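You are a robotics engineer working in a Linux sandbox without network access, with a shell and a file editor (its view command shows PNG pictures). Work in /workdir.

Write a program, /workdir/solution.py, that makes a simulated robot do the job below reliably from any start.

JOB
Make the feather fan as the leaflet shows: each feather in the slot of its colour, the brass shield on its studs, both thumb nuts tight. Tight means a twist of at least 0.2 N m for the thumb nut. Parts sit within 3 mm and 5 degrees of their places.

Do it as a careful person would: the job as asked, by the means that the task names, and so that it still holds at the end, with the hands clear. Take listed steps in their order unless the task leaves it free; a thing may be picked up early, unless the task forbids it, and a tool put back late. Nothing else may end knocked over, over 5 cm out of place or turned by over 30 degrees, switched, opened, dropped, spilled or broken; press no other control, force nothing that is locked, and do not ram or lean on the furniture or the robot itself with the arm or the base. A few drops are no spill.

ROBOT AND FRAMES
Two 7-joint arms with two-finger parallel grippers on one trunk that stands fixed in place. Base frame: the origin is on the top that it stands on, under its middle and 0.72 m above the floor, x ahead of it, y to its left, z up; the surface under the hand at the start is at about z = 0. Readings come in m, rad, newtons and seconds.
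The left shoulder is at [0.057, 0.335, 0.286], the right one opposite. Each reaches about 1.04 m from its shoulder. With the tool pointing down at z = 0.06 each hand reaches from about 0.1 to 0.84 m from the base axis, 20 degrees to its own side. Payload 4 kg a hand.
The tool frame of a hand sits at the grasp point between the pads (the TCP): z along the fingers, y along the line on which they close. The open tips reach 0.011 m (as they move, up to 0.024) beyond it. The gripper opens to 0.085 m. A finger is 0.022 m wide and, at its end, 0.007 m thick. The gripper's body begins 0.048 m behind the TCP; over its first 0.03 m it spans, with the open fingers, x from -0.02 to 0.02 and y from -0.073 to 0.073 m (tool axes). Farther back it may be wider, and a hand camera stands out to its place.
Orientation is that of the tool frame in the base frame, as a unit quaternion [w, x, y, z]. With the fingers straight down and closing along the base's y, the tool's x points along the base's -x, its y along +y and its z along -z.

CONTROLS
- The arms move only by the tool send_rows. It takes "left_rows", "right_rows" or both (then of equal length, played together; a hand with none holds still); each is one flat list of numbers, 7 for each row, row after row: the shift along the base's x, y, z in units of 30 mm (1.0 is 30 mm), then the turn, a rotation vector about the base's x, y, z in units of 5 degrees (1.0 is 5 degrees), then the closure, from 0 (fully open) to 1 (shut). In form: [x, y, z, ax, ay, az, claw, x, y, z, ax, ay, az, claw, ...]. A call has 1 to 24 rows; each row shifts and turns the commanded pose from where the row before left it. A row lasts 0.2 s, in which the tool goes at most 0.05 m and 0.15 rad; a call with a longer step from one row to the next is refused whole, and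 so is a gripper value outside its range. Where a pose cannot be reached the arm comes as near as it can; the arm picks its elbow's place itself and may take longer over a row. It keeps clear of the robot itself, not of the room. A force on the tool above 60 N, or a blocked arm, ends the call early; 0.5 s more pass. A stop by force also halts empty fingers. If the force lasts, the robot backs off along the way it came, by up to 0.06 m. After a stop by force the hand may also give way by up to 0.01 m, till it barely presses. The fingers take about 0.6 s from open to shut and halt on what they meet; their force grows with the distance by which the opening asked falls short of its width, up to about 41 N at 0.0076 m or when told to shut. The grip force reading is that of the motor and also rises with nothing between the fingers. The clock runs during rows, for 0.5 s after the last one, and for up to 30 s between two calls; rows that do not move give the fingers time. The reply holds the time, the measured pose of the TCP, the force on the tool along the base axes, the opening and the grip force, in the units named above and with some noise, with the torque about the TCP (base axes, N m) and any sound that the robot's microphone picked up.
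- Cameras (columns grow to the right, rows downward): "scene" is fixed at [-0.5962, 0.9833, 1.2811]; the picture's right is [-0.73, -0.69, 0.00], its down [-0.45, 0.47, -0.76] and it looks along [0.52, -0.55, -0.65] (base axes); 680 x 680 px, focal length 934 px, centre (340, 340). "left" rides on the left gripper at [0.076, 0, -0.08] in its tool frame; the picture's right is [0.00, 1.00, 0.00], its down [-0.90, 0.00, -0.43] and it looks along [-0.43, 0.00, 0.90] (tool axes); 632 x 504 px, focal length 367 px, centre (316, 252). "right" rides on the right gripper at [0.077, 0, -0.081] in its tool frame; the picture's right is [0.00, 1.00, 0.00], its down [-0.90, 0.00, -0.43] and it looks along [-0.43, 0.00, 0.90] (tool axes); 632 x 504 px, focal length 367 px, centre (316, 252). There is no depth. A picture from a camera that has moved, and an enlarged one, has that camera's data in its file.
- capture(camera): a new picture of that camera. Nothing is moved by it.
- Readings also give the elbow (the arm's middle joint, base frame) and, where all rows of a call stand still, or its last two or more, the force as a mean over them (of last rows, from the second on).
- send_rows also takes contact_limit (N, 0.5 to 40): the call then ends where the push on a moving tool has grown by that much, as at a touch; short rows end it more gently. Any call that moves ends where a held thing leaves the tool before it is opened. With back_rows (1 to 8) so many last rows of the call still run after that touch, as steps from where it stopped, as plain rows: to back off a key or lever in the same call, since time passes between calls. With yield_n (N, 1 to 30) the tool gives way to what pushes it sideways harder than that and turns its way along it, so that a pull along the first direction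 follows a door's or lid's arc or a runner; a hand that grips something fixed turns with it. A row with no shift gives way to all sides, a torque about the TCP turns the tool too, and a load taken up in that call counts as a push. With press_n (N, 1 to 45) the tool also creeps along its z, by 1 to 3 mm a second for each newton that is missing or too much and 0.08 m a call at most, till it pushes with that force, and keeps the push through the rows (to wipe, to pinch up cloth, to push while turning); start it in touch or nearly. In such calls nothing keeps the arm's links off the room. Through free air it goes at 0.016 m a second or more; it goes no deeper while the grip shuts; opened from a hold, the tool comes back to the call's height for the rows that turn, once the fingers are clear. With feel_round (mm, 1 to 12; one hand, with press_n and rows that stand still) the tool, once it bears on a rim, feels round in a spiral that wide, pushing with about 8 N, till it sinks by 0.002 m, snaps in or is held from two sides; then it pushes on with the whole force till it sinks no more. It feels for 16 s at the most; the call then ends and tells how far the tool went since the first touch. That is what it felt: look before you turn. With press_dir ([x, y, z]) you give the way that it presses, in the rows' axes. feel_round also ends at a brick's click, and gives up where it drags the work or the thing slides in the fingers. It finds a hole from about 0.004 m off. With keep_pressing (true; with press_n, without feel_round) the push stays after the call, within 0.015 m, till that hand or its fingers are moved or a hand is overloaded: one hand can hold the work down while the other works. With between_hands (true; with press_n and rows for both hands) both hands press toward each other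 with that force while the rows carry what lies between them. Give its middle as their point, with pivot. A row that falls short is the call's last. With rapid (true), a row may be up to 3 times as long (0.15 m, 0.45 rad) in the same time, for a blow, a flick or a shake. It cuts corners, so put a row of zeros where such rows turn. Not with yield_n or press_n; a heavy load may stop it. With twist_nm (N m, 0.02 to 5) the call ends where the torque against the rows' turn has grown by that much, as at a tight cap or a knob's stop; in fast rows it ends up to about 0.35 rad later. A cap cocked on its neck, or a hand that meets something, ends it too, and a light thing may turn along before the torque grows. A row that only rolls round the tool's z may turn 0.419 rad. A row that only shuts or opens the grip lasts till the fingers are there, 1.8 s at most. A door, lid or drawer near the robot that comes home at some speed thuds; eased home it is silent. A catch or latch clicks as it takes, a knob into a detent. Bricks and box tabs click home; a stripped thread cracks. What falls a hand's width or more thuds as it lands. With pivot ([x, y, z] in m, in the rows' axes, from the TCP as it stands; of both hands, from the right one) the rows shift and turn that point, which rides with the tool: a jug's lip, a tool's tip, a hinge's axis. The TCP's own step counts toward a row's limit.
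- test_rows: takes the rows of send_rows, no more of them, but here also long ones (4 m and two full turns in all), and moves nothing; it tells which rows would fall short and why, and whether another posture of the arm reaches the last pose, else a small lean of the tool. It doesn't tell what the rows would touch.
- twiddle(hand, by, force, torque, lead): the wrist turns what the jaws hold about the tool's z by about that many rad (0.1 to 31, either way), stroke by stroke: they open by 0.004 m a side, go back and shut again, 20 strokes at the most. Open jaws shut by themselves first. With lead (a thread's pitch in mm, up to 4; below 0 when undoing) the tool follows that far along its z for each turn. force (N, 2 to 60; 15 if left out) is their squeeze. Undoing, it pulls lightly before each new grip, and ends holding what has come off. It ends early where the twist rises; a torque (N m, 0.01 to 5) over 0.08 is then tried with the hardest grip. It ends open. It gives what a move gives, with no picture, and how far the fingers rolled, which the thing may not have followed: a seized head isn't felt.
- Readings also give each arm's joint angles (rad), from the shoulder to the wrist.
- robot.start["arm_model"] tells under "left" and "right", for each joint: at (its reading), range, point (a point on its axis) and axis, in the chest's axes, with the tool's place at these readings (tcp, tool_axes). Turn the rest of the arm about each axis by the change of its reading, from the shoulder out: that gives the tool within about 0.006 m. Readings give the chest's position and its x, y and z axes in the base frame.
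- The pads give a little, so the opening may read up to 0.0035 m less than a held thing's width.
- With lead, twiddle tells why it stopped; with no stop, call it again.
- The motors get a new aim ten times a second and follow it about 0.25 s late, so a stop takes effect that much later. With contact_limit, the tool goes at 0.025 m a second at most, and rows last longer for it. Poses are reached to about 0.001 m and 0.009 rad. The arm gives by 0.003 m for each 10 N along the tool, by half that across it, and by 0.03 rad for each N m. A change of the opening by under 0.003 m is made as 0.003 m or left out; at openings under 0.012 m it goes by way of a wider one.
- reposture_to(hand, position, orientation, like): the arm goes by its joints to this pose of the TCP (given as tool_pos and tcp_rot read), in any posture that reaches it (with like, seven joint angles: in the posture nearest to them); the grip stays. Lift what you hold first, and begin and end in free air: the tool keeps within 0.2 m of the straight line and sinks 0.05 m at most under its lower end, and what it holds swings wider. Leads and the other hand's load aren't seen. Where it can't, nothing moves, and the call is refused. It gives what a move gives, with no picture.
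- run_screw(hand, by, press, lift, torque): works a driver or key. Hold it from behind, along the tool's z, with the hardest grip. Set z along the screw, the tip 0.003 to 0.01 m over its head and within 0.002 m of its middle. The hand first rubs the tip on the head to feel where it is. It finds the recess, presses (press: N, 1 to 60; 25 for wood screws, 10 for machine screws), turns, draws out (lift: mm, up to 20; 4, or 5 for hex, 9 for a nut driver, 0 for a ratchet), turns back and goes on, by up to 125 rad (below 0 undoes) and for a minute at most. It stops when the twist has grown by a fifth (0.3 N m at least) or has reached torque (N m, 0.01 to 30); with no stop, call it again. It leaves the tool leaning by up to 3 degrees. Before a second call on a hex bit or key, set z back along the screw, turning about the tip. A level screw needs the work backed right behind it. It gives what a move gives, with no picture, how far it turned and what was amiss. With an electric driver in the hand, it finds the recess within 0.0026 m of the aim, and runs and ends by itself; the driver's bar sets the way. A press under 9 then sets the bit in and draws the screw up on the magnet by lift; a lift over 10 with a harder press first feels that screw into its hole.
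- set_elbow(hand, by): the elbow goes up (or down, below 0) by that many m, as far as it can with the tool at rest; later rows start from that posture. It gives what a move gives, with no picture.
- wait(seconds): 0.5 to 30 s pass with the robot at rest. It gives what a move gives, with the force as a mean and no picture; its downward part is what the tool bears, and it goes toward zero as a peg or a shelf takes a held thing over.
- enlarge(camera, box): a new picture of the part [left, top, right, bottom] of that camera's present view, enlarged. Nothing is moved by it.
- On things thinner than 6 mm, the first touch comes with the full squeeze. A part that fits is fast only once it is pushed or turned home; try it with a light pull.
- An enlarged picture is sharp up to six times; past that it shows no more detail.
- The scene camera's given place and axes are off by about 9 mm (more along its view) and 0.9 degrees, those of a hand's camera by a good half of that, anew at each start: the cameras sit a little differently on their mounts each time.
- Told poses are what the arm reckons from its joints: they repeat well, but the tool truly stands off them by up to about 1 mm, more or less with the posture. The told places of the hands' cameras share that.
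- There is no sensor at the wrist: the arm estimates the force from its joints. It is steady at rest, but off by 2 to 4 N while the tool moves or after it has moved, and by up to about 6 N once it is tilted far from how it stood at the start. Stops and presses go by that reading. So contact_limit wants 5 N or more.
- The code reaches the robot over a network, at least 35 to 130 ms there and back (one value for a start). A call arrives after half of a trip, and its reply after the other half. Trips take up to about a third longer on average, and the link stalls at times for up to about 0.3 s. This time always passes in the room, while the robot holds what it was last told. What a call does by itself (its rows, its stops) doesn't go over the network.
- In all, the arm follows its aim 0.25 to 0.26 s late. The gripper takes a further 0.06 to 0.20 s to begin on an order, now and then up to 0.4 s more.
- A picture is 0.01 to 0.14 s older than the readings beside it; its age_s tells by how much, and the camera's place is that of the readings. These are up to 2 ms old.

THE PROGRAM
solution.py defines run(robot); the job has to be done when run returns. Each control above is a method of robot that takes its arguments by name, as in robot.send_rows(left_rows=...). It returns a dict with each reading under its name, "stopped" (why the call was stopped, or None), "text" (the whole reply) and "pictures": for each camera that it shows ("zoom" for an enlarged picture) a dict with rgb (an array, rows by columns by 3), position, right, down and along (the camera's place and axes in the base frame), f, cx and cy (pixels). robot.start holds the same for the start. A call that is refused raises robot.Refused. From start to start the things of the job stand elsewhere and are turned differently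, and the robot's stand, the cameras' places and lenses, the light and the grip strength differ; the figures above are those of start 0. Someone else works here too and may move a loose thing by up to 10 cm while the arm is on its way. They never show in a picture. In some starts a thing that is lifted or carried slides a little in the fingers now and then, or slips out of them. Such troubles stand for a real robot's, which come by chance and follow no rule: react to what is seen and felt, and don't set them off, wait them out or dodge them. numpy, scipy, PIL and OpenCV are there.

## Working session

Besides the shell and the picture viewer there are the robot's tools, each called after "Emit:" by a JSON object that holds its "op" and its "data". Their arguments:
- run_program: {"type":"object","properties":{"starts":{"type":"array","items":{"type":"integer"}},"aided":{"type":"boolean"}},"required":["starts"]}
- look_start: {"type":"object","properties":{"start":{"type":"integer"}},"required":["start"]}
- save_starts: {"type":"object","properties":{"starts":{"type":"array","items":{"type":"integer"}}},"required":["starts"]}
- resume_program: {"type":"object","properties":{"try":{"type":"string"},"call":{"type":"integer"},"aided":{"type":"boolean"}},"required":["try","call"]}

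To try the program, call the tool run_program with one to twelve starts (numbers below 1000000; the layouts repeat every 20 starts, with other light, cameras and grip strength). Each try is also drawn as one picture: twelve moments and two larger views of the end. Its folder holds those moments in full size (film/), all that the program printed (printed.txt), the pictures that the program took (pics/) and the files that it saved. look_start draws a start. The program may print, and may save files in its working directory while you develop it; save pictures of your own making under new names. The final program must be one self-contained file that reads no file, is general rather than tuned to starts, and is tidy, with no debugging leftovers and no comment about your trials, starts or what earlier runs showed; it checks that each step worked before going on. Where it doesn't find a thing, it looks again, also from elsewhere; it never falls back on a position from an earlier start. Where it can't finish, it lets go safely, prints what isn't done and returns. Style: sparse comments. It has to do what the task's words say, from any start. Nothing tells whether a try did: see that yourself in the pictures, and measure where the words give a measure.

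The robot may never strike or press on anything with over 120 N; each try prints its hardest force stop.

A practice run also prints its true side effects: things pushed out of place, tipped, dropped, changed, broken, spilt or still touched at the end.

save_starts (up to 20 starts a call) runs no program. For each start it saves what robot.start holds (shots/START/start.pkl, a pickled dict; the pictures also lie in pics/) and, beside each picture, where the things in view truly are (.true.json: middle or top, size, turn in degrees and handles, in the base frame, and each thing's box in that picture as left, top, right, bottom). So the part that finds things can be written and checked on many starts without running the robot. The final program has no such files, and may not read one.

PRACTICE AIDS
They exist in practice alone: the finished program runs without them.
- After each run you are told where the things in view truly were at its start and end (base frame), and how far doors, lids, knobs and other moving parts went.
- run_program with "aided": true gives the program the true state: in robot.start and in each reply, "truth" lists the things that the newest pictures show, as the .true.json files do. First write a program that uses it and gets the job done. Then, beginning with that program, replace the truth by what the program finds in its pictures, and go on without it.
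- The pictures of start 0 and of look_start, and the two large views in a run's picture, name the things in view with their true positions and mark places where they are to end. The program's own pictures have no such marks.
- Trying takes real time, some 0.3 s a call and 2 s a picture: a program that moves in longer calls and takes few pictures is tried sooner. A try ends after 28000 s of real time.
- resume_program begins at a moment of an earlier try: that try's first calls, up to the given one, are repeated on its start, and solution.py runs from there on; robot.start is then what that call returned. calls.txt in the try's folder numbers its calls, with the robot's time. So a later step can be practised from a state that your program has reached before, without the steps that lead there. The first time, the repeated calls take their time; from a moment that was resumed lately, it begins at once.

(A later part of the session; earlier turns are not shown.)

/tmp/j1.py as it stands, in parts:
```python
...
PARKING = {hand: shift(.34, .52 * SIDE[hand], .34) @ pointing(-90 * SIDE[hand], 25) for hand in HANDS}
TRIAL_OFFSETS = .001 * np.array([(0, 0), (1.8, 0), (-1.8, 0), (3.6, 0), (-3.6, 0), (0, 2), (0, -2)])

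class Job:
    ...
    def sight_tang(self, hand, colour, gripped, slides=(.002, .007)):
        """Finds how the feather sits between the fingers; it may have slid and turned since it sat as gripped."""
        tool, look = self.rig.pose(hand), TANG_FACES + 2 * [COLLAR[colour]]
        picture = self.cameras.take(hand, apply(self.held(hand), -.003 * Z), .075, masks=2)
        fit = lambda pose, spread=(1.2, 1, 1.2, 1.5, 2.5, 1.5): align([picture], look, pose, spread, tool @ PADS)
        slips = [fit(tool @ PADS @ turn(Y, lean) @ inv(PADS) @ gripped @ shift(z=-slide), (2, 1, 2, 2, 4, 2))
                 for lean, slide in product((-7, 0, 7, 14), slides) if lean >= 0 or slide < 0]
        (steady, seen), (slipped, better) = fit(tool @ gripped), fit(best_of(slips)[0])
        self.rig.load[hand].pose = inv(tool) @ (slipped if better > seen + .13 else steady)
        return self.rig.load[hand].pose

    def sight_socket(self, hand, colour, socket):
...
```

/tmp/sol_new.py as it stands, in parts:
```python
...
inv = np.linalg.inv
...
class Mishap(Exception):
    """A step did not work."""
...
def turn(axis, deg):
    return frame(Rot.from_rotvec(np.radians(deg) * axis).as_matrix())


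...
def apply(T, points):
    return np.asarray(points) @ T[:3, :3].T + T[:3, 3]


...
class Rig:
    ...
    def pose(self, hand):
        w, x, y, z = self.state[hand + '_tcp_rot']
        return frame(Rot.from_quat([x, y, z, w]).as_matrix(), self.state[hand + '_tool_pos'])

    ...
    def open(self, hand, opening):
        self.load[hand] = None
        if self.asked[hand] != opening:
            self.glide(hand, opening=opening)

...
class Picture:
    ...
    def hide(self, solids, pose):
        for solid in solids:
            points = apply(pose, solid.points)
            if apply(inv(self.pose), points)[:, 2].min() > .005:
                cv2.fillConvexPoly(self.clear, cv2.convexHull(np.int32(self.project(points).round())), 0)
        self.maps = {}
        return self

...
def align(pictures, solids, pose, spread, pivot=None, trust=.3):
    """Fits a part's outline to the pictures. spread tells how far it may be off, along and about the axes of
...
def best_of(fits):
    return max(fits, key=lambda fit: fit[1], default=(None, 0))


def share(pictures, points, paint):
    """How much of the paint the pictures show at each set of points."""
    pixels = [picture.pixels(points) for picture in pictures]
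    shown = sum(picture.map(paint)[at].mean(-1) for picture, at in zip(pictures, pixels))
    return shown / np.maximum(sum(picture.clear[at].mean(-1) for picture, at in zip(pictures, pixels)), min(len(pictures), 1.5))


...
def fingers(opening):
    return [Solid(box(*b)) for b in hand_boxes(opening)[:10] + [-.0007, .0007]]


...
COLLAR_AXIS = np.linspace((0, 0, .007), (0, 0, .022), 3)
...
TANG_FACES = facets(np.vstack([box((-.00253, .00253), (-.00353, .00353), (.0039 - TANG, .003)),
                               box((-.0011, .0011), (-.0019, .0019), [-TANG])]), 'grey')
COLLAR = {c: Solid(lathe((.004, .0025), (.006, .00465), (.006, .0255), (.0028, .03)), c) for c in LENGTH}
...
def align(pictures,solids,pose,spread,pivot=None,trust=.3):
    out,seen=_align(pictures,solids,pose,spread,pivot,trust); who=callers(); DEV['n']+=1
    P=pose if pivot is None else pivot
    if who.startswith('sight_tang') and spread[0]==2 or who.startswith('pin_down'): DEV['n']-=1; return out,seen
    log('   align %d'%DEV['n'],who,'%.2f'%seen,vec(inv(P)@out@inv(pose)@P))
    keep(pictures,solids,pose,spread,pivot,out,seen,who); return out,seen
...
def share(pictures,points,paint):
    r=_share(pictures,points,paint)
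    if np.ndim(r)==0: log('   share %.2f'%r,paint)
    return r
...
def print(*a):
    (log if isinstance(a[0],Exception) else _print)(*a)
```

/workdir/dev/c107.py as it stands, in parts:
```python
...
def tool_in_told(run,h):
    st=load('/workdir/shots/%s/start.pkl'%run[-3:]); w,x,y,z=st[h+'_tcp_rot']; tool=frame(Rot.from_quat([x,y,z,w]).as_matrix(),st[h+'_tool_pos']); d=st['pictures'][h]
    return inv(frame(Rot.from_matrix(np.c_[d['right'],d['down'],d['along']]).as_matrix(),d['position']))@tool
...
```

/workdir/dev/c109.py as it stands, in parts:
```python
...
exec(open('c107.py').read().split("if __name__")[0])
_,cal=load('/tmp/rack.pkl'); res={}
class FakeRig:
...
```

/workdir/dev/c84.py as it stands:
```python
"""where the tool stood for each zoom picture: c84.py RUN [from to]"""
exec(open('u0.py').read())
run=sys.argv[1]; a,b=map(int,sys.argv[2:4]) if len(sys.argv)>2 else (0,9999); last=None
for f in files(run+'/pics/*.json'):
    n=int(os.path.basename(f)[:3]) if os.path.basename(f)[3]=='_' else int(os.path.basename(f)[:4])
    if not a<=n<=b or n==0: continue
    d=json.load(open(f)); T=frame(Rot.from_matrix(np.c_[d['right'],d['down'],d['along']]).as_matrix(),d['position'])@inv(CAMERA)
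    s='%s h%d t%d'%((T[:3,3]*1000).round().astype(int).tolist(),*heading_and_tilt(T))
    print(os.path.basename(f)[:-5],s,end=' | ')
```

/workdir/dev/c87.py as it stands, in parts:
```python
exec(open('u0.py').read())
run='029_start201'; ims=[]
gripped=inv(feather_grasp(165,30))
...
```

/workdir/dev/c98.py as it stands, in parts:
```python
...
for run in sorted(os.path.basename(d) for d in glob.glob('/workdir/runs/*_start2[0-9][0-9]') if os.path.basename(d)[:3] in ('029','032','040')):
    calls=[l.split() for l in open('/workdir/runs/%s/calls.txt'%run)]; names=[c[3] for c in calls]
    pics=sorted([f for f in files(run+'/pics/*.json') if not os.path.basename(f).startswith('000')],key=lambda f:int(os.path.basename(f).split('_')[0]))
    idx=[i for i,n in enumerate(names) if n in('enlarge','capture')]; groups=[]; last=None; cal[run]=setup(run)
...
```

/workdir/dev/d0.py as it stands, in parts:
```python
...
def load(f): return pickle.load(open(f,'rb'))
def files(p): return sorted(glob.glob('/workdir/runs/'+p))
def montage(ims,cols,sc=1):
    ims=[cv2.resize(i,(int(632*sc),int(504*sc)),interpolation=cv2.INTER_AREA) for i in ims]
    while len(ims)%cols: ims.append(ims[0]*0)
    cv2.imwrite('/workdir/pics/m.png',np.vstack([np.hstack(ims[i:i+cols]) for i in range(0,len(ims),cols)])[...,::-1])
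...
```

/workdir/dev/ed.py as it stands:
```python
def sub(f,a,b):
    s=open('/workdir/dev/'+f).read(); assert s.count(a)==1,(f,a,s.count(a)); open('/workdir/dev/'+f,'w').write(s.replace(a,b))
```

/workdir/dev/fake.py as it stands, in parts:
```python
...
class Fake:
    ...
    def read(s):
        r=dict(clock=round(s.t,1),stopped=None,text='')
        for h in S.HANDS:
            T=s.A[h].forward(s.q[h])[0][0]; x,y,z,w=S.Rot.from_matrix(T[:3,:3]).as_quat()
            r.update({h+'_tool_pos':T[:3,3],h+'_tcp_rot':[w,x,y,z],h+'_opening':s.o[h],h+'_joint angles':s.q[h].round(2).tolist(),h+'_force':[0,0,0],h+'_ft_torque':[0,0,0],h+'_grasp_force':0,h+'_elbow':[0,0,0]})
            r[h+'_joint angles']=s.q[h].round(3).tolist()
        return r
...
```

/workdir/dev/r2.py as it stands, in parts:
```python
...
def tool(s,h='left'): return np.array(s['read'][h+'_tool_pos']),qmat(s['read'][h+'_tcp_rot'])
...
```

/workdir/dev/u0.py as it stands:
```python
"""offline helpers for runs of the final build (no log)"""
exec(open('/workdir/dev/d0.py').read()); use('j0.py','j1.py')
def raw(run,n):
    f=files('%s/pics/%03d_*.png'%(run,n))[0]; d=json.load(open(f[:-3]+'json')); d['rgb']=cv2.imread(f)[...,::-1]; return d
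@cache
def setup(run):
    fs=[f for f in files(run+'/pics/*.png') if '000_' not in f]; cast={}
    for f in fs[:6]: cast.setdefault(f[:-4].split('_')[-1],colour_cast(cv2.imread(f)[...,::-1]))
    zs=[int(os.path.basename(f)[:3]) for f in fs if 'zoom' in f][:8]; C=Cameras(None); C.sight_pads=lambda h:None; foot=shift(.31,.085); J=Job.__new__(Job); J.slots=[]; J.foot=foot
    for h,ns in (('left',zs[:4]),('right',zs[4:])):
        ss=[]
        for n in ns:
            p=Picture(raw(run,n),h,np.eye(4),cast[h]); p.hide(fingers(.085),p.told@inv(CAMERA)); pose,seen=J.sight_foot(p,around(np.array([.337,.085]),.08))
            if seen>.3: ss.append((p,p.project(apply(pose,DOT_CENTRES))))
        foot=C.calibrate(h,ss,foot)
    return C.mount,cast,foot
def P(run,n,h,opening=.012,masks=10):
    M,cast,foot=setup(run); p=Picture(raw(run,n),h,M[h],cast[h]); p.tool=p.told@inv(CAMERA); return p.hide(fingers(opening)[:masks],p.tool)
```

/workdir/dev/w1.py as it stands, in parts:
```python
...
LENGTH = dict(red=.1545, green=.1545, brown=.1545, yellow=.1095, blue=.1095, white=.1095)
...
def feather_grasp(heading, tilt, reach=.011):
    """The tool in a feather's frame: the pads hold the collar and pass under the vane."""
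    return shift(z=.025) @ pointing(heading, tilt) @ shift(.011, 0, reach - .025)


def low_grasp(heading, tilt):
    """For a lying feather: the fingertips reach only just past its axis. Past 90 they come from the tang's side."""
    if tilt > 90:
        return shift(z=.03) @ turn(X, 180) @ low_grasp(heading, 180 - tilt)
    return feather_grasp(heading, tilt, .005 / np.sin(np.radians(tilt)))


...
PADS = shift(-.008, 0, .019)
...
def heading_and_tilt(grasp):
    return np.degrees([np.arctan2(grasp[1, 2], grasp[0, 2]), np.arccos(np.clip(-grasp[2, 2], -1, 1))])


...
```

```bash
cd /workdir/dev
cat > c114.py <<'EOF'
exec(open('u0.py').read())
out,cal=load('/tmp/rack.pkl'); ims=[]
for run,n0 in (('040_start224',946),('029_start201',356),('040_start226',189)):
    g=[g for g in out if g['run']==run and g['ns'][0]==n0][0]; print(run,g['ns'],[(T[:3,3]*1000).round(1).tolist() for T in g['tools']])
    for n in [g['ns'][k]-1 for k in (0,1,3,6)]:
        im=np.uint8(np.clip(raw(run,n)['rgb']*1.4,0,255)).copy(); cv2.putText(im,'%s %d'%(run[-3:],n),(4,26),0,.9,(255,255,0),2); ims.append(im)
    calls=[l.split() for l in open('/workdir/runs/%s/calls.txt'%run)]
    pics=sorted([f for f in files(run+'/pics/*.json') if not os.path.basename(f).startswith('000')],key=lambda f:int(os.path.basename(f).split('_')[0]))
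    idx=[i for i,c in enumerate(calls) if c[3] in('enlarge','capture')]; at={int(os.path.basename(f).split('_')[0]):i for i,f in zip(idx,pics)}
    for a,b in zip(g['ns'],g['ns'][1:]): print('   ',at[a]+1,np.diff([float(c[1]) for c in calls[at[a]:at[b]]]).round(1))
montage(ims,4,.75)
EOF
python c114.py
```

```text
040_start224 [946, 952, 958, 964, 970, 976, 982] [[322.9, -296.3, 89.6], [320.6, -298.1, 89.8], [323.3, -297.2, 89.0], [319.2, -297.7, 89.7], [326.3, -297.4, 89.2], [322.7, -300.0, 89.3], [322.1, -295.5, 89.4]]
    874 [0.9 2.6 0.9 0.8 0.1]
    880 [0.9 2.1 0.8 0.8 0.1]
    886 [0.9 2.1 0.8 0.8 0.1]
    892 [0.9 2.3 0.8 0.8 0.1]
    898 [0.9 2.2 0.7 0.8 0.1]
    904 [0.9 2.1 0.9 0.7 0.1]
029_start201 [356, 362, 368, 375, 381, 392, 398] [[392.4, -268.5, 96.6], [393.5, -268.8, 97.0], [389.7, -268.4, 97.4], [395.5, -269.7, 97.4], [389.2, -267.4, 97.3], [391.8, -270.6, 96.0], [392.8, -267.4, 96.9]]
    316 [0.9 1.9 0.7 0.8 0.1]
    322 [0.9 1.9 0.7 0.8 0.1]
    328 [0.8 2.2 0.8 0.7 0.1]
    334 [0.8 2.1 0.8 0.8 0. ]
    340 [0.8 2.2 1.2 5.4 1.  1.3 1.  0.  1.3 0. ]
    351 [0.8 2.1 0.7 0.8 0.1]
040_start226 [189, 195, 201, 208, 214, 220, 226] [[303.9, 283.0, 87.4], [306.6, 281.9, 87.2], [307.0, 285.2, 86.9], [306.4, 280.8, 87.0], [307.3, 287.1, 87.1], [309.0, 283.6, 87.2], [305.4, 284.9, 86.9]]
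    160 [0.8 2.3 1.1 0.8 0.1]
    166 [0.9 2.  0.8 0.7 0.1]
    172 [0.9 2.1 0.9 0.7 0.1]
    178 [0.8 2.  0.8 0.8 0.1]
    184 [0.9 2.  0.8 0.8 0.1]
    190 [0.9 2.1 0.8 0.8 0.1]
```

View /workdir/pics/m.png

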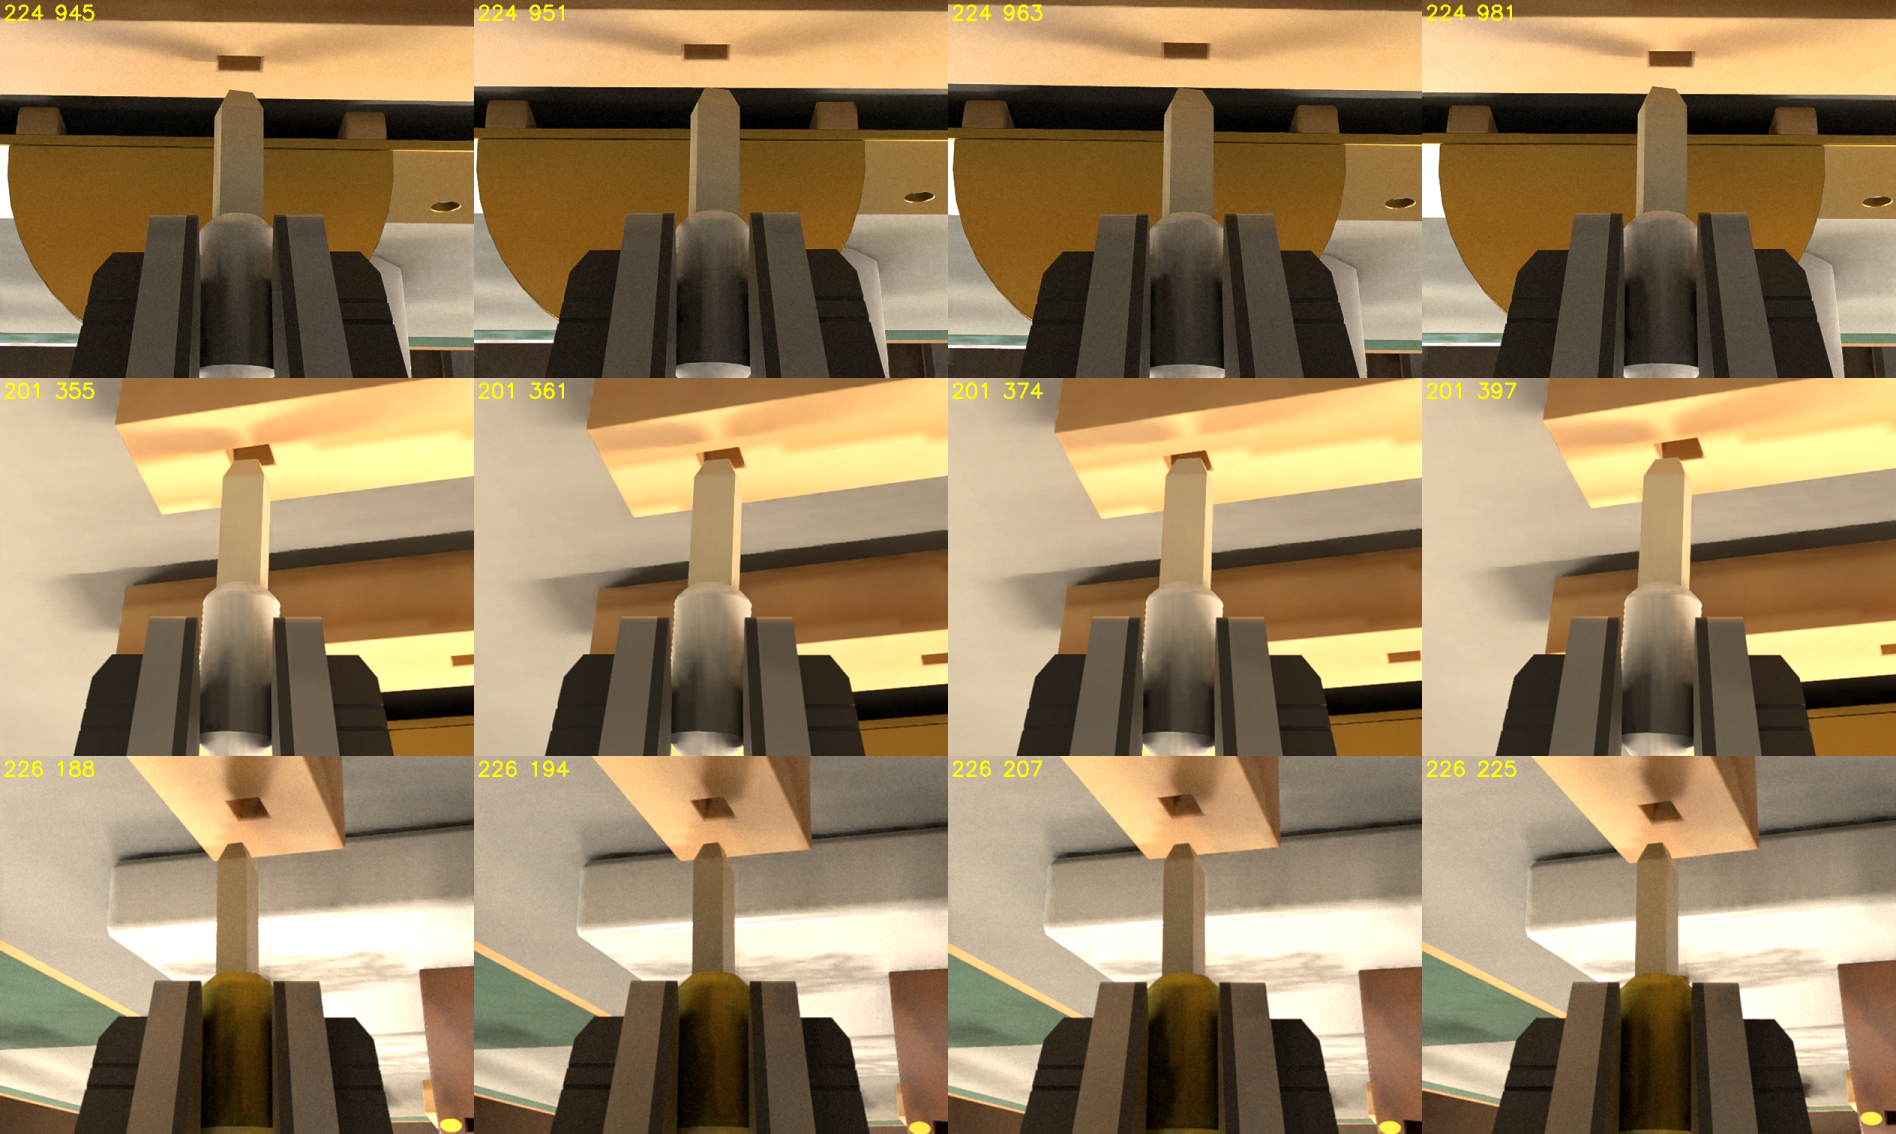

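```bash
cd /workdir/dev; cat > c115.py <<'EOF'
"""roll hypotheses for the feather in the hand"""
exec(open('u0.py').read())
out,cal=load('/tmp/rack.pkl'); MM={**load('/tmp/mounts0.pkl'),**load('/tmp/mounts1.pkl')}
exec(open('c107.py').read().split("R={")[1].split('\n',1)[1].split("C=box")[0])
for g in out[int(sys.argv[1])::2]:
    _,cast,foot=cal[g['run']]; n=g['ns'][0]-1; hd,tl=heading_and_tilt(g['tools'][0])
    h=('right' if 30<hd<145 else 'left') if g['hole'][1]>0 else ('left' if -140<hd<-10 else 'right')
    p=Picture(raw(g['run'],n),h,MM[g['run'],h][0],cast[h]); tool=p.told@tool_in_told(g['run'],h); p.hide(fingers(.0117)[:2],tool)
    hq=round(hd/15)*15; corner=hq%30==0
    T=tool@inv(low_grasp(hq,tl) if corner else feather_grasp(hq,tl))
    colour=max(LENGTH,key=lambda c:share([p],apply(T,COLLAR_AXIS-.004*Z),c)+.05*(c=='white')); look=TANG_FACES+2*[COLLAR[colour]]
    fit=lambda pose,spread=(1.2,1,1.2,1.5,2.5,1.5): align([p],look,pose,spread,tool@PADS)
    T=fit(T,(2,1,2,2,4,1))[0]; s=[fit(T@turn(Z,a))[1] for a in (0,-15,15)]
    print('%+.2f'%(max(s[1:])-s[0]),g['run'][-3:],n,colour,'h%d t%d'%(hq,tl),'corner' if corner else '','x%d'%len(g['ns']),np.round(s,2),flush=True)
EOF
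(python c115.py 0 > /tmp/c115_0.txt 2>&1 &); python c115.py 1 > /tmp/c115_1.txt 2>&1; sleep 8; cat /tmp/c115_?.txt | sort -g -r | head -22; echo; grep -h corner /tmp/c115_?.txt; cat /tmp/c115_?.txt | cut -d' ' -f1 | sort -g | awk '{a[NR]=$1} END{print a[int(NR*.1)],a[int(NR*.5)],a[int(NR*.9)]}'
```

```text
+0.10 224 945 white h-180 t37 corner x7 [0.18 0.28 0.17]
+0.08 224 991 white h-180 t38 corner x7 [0.2  0.28 0.18]
-0.00 215 187 yellow h-105 t46  x1 [0.14 0.13 0.14]
+0.00 206 268 yellow h-105 t42  x1 [0.22 0.21 0.22]
-0.04 201 444 white h180 t45 corner x1 [0.19 0.14 0.15]
-0.05 208 600 red h-165 t30  x1 [0.37 0.23 0.32]
-0.06 229 257 blue h-165 t30  x2 [0.44 0.23 0.38]
-0.06 202 307 white h165 t30  x1 [0.31 0.26 0.22]
-0.07 231 635 yellow h-180 t45 corner x7 [0.46 0.37 0.38]
-0.07 224 1106 white h-180 t45 corner x1 [0.22 0.14 0.15]
-0.07 213 131 green h180 t29 corner x3 [0.41 0.32 0.34]
-0.07 201 593 white h-135 t39  x1 [0.3  0.16 0.23]
-0.08 231 589 yellow h-180 t44 corner x7 [0.45 0.35 0.37]
-0.08 229 330 white h165 t29  x1 [0.35 0.27 0.19]
-0.08 225 233 blue h-165 t29  x2 [0.4  0.24 0.33]
-0.08 211 241 blue h-165 t29  x1 [0.42 0.21 0.34]
-0.08 208 234 red h-165 t30  x1 [0.38 0.23 0.3 ]
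-0.09 231 932 blue h165 t31  x2 [0.38 0.29 0.22]
-0.09 225 305 white h165 t29  x1 [0.35 0.26 0.19]
-0.09 217 308 white h165 t29  x1 [0.4  0.31 0.25]
-0.09 208 407 red h-165 t29  x1 [0.37 0.24 0.28]
-0.09 207 420 yellow h165 t30  x1 [0.33 0.25 0.21]

-0.07 213 131 green h180 t29 corner x3 [0.41 0.32 0.34]
+0.10 224 945 white h-180 t37 corner x7 [0.18 0.28 0.17]
-0.07 224 1106 white h-180 t45 corner x1 [0.22 0.14 0.15]
-0.07 231 635 yellow h-180 t45 corner x7 [0.46 0.37 0.38]
-0.14 231 894 blue h-180 t38 corner x4 [0.51 0.37 0.35]
-0.04 201 444 white h180 t45 corner x1 [0.19 0.14 0.15]
-0.10 222 404 white h180 t44 corner x2 [0.39 0.28 0.29]
-0.12 223 363 white h-180 t44 corner x1 [0.51 0.36 0.39]
+0.08 224 991 white h-180 t38 corner x7 [0.2  0.28 0.18]
-0.15 230 160 green h-180 t38 corner x2 [0.48 0.3  0.33]
-0.08 231 589 yellow h-180 t44 corner x7 [0.45 0.35 0.37]
-0.10 231 719 yellow h180 t38 corner x1 [0.28 0.17 0.18]
-0.20 -0.14 -0.08
```

```bash
cd /workdir/dev; python - <<'EOF'
from ed import sub
sub('j1.py','''TRIAL_OFFSETS = .001 * np.array([(0, 0), (1.8, 0), (-1.8, 0), (3.6, 0), (-3.6, 0), (0, 2), (0, -2)])''',
'''TRIAL_OFFSETS = .001 * np.array([(0, 0), (1.8, 0), (-1.8, 0), (3.6, 0), (-3.6, 0), (0, 2), (0, -2), (.9, 0), (-.9, 0), (5.4, 0)])''')
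sub('j1.py','''        tool, look = self.rig.pose(hand), TANG_FACES + 2 * [COLLAR[colour]]
''','''        tool, load, look = self.rig.pose(hand), self.rig.load[hand], TANG_FACES + 2 * [COLLAR[colour]]
''')
sub('j1.py','''        self.rig.load[hand].pose = inv(tool) @ (slipped if better > seen + .13 else steady)
        return self.rig.load[hand].pose
''','''        load.pose = inv(tool) @ (slipped if better > seen + .13 else steady)
        # A collar that is pinched by two of its twelve corners can roll onto its flats.
        if abs(heading_and_tilt(inv(gripped))[0] % 30 - 15) > 7.5:
            rolled, best = best_of(fit(steady @ turn(Z, roll)) for roll in (-15, 15))
            if best > max(seen + .05, better - .08):
                load.pose = inv(tool) @ rolled
                raise Mishap(f'the {colour} feather has rolled in the fingers')
        return load.pose
''')
EOF
cat ../runs/040_start224/printed.txt; python c84.py 040_start224 330 1110 | sed 's/_zoom/z/g; s/, /,/g' | cut -c1-9000
```

```text
the white feather slipped in the left hand
a white feather is not to be found
a white feather is not to be found
a white feather is not to be found
the white feather does not go in
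the white feather does not go in
the white feather slipped in the left hand
The fan is finished.
1003z [324,-297,89] h179 t38 | 1004z [324,-298,89] h179 t38 | 1009z [318,-297,89] h179 t38 | 1010z [318,-297,89] h179 t38 | 1015z [326,-297,88] h-179 t39 | 1016z [326,-298,88] h-179 t39 | 1021z [323,-300,89] h179 t37 | 1022z [323,-300,89] h179 t37 | 1027z [323,-296,89] h-179 t38 | 1028z [322,-296,89] h-179 t38 | 1041z [329,84,259] h-179 t22 | 1043z [230,83,247] h137 t0 | 1045z [254,141,247] h-149 t0 | 1048_right [311,-235,259] h-179 t21 | 1050_right [312,-75,258] h179 t22 | 1052_right [205,-156,265] h-149 t0 | 1054z [340,-160,234] h179 t22 | 1056z [280,-90,220] h-63 t4 | 1058z [280,-230,219] h64 t4 | 1063z [330,-158,125] h-176 t47 | 1075z [329,84,259] h-179 t22 | 1077z [231,84,247] h101 t0 | 1079z [254,140,247] h11 t0 | 1082_right [319,-240,259] h-179 t22 | 1084_right [319,-80,259] h-179 t22 | 1086_right [212,-160,265] h157 t0 | 1088z [338,-153,235] h-179 t22 | 1090z [277,-82,221] h-60 t4 | 1092z [278,-223,220] h59 t4 | 1097z [328,-153,125] h174 t47 | 1104z [362,-295,136] h-178 t44 | 1106z [322,-296,87] h-177 t45 | 1107z [322,-296,87] h-177 t45 | 334z [328,84,258] h-179 t22 | 336z [230,84,247] h-76 t0 | 338z [253,141,247] h-109 t0 | 343_left [439,154,258] h179 t22 | 346_left [439,314,259] h-179 t22 | 348_left [332,235,265] h-165 t0 | 350z [446,232,287] h-179 t22 | 354z [386,303,273] h-59 t5 | 360z [386,163,272] h60 t5 | 362z [445,253,265] h179 t22 | 364z [384,323,250] h-60 t4 | 369z [381,177,263] h58 t4 | 374z [438,25,306] h-60 t4 | 379z [437,-115,306] h58 t5 | 381z [379,-45,298] h0 t9 | 386z [301,195,253] h-179 t21 | 389z [240,265,238] h-63 t5 | 391z [240,125,239] h61 t4 | 393z [348,67,354] h179 t22 | 395z [287,137,340] h-60 t5 | 400z [288,-3,340] h62 t5 | 405z [479,30,284]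 h-62 t4 | 409z [480,-110,285] h57 t4 | 411z [422,-40,276] h-1 t9 | 413_right [348,-420,259] h-179 t22 | 415_right [349,-120,259] h179 t21 | 417_right [242,-271,265] h119 t0 | 419z [527,-259,231] h179 t21 | 421z [465,-189,217] h-58 t5 | 424z [466,-329,216] h62 t4 | 428z [524,-200,233] h179 t21 | 430z [464,-130,219] h-60 t5 | 433z [464,-270,219] h59 t4 | 435z [474,-257,288] h-179 t22 | 438z [412,-187,273] h-61 t5 | 443z [413,-327,273] h62 t5 | 446_left [346,119,289] h179 t22 | 448_left [348,420,258] h179 t22 | 450_left [241,270,265] h-83 t0 | 452z [334,97,354] h179 t22 | 454z [273,167,339] h-60 t4 | 458z [273,27,340] h62 t4 | 460_left [508,100,258] h179 t22 | 462_left [401,0,264] h-168 t0 | 466_left [446,77,264] h134 t0 | 472z [521,-137,241] h-179 t21 | 474z [461,-67,226] h-63 t4 | 478z [460,-207,226] h60 t4 | 483z [328,84,259] h179 t21 | 485z [230,83,247] h84 t0 | 487z [254,140,247] h94 t0 | 490_right [478,-286,259] h179 t22 | 492_right [478,-126,259] h-179 t22 | 494_right [371,-207,265] h-107 t0 | 498z [366,71,340] h-179 t21 | 500z [305,141,325] h-62 t4 | 504z [305,1,325] h60 t5 | 510z [526,-452,232] h179 t22 | 514z [465,-382,218] h-60 t4 | 516z [466,-522,218] h62 t4 | 518z [361,-463,285] h-179 t22 | 522z [300,-392,270] h-61 t4 | 524z [300,-533,270] h60 t4 | 529z [526,-223,240] h179 t22 | 531z [465,-153,225] h-61 t4 | 535z [465,-293,225] h60 t4 | 537z [370,-447,311] h179 t22 | 541z [308,-376,297] h-61 t4 | 545z [309,-517,297] h62 t4 | 548z [537,-485,288] h179 t22 | 552z [476,-415,274] h-61 t5 | 554z [476,-556,274] h60 t5 | 556_right [348,-420,259] h-179 t22 | 558_right [348,-121,259] h179 t22 | 562_right [241,-271,265] h171 t0 | 564z [528,-260,229] h179 t22 | 566z [467,-190,214] h-60 t4 | 571z [467,-330,214] h59 t4 | 574z [470,-248,287] h-179 t21 | 576z [410,-178,272] h-62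 t4 | 578z [410,-318,273] h60 t4 | 581_left [346,120,290] h-179 t22 | 583_left [347,420,259] h179 t22 | 585_left [241,270,265] h-147 t0 | 588z [450,250,246] h-179 t22 | 591z [389,320,232] h-59 t4 | 595z [382,167,258] h58 t4 | 598z [322,194,251] h179 t22 | 600z [261,264,236] h-63 t4 | 602z [261,124,236] h57 t4 | 605_left [508,100,258] h179 t22 | 607_left [401,-1,264] h-126 t0 | 612_left [446,77,265] h95 t0 | 616z [350,212,332] h-179 t22 | 618z [288,282,318] h-58 t4 | 620z [289,142,317] h60 t4 | 623z [527,-150,223] h-179 t22 | 625z [466,-80,209] h-61 t4 | 628z [467,-220,208] h58 t4 | 632z [524,-195,227] h-179 t22 | 634z [464,-125,212] h-58 t4 | 637z [464,-265,212] h61 t4 | 640z [328,84,259] h-179 t22 | 643_right [482,-345,259] h179 t21 | 647_right [482,-184,259] h179 t22 | 649_right [375,-264,265] h-56 t0 | 651z [528,-223,233] h179 t22 | 653z [467,-153,219] h-63 t4 | 657z [467,-293,219] h61 t4 | 660z [531,-487,285] h179 t22 | 662z [470,-417,270] h-61 t4 | 664z [470,-558,270] h59 t4 | 666z [528,-461,231] h179 t22 | 668z [467,-389,216] h-61 t4 | 670z [468,-530,216] h61 t4 | 672z [524,-471,322] h179 t22 | 674z [462,-400,307] h-59 t4 | 676z [462,-540,307] h60 t4 | 678z [342,-469,261] h-179 t22 | 682z [282,-399,247] h-63 t4 | 685z [282,-539,246] h59 t5 | 687_right [349,-420,259] h-179 t22 | 691_right [349,-121,259] h-179 t21 | 695_right [241,-271,265] h125 t0 | 697z [527,-274,232] h179 t22 | 699z [466,-203,218] h-60 t4 | 702z [466,-343,217] h60 t4 | 705z [525,-132,230] h179 t22 | 707z [464,-62,215] h-58 t5 | 711z [465,-203,215] h60 t4 | 715z [445,-262,313] h-179 t22 | 717z [384,-192,299] h-59 t4 | 719z [385,-332,298] h61 t5 | 723z [479,-257,282] h-179 t21 | 725z [418,-187,267] h-61 t5 | 729z [419,-327,267] h60 t4 | 732_left [346,120,289] h-179 t22 | 734_left [348,420,259] h179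 t21 | 736_left [241,270,265] h-158 t0 | 739z [445,250,251] h-179 t21 | 741z [384,320,236] h-61 t4 | 745z [377,167,263] h60 t4 | 748z [322,194,250] h179 t21 | 752z [261,264,235] h-61 t4 | 756z [261,124,235] h59 t4 | 759_left [508,100,258] h179 t21 | 761_left [402,0,264] h-104 t0 | 763_left [445,77,265] h-128 t0 | 768z [346,213,322] h-179 t21 | 770z [285,283,307] h-58 t4 | 772z [285,143,307] h59 t4 | 774z [330,226,291] h179 t22 | 776z [269,296,277] h-59 t5 | 778z [269,156,277] h60 t4 | 780z [363,82,357] h179 t22 | 782z [304,153,343] h-58 t5 | 784z [303,12,342] h57 t4 | 788z [328,85,259] h179 t22 | 790z [230,84,247] h68 t0 | 792z [254,141,247] h173 t0 | 797_left [322,-66,259] h179 t22 | 799_left [321,93,259] h-179 t22 | 801_left [214,13,265] h136 t0 | 803z [427,166,295] h179 t22 | 806z [365,237,280] h-62 t5 | 809z [365,97,280] h62 t4 | 812z [324,195,250] h-179 t22 | 814z [264,264,235] h-63 t4 | 816z [264,123,235] h58 t5 | 819z [408,9,294] h-179 t22 | 822z [347,79,280] h-58 t4 | 825z [347,-62,280] h61 t4 | 827z [336,97,347] h179 t21 | 829z [275,167,333] h-60 t4 | 832z [276,27,332] h63 t4 | 836_right [349,-421,259] h-179 t22 | 840_right [348,-121,259] h-179 t22 | 844_right [241,-271,265] h34 t0 | 846z [526,-131,228] h-179 t22 | 848z [465,-61,213] h-62 t4 | 851z [466,-202,213] h60 t5 | 857z [526,-274,232] h179 t21 | 859z [465,-204,218] h-59 t4 | 862z [465,-344,218] h58 t5 | 864z [473,-254,286] h179 t22 | 866z [412,-184,272] h-62 t4 | 869z [412,-325,271] h60 t4 | 872z [424,-260,333] h-179 t22 | 876z [364,-190,318] h-58 t5 | 880z [364,-331,318] h60 t5 | 883_left [346,120,289] h-179 t22 | 885_left [348,420,258] h-179 t22 | 887_left [241,270,265] h-144 t0 | 889z [449,251,246] h179 t22 | 892z [389,321,231] h-60 t5 | 896z [382,168,257] h58 t4 | 900z [443,256,131] h-104 t42 | 918_right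 [332,-255,259] h179 t22 | 920_right [333,-95,259] h-179 t22 | 922_right [226,-174,265] h62 t0 | 924z [323,-152,234] h179 t22 | 926z [261,-82,219] h-59 t4 | 928z [261,-223,219] h59 t4 | 933z [288,-146,119] h-22 t55 | 943z [355,-296,143] h-178 t38 | 945z [323,-296,89] h-179 t37 | 946z [323,-296,90] h-179 t37 | 951z [321,-298,90] h-179 t37 | 952z [321,-298,90] h-179 t37 | 957z [323,-297,89] h-179 t37 | 958z [323,-297,89] h-179 t37 | 963z [319,-298,90] h-179 t37 | 964z [319,-298,90] h-179 t37 | 969z [326,-298,89] h-179 t38 | 970z [326,-297,89] h-179 t38 | 975z [323,-300,89] h178 t38 | 976z [323,-300,89] h178 t38 | 981z [322,-295,89] h-179 t37 | 982z [322,-295,89] h-179 t37 | 989z [357,-296,141] h-179 t38 | 991z [322,-297,89] h-179 t38 | 992z [322,-297,89] h-179 t38 | 997z [321,-298,89] h179 t38 | 998z [321,-298,89] h179 t38 | 
```

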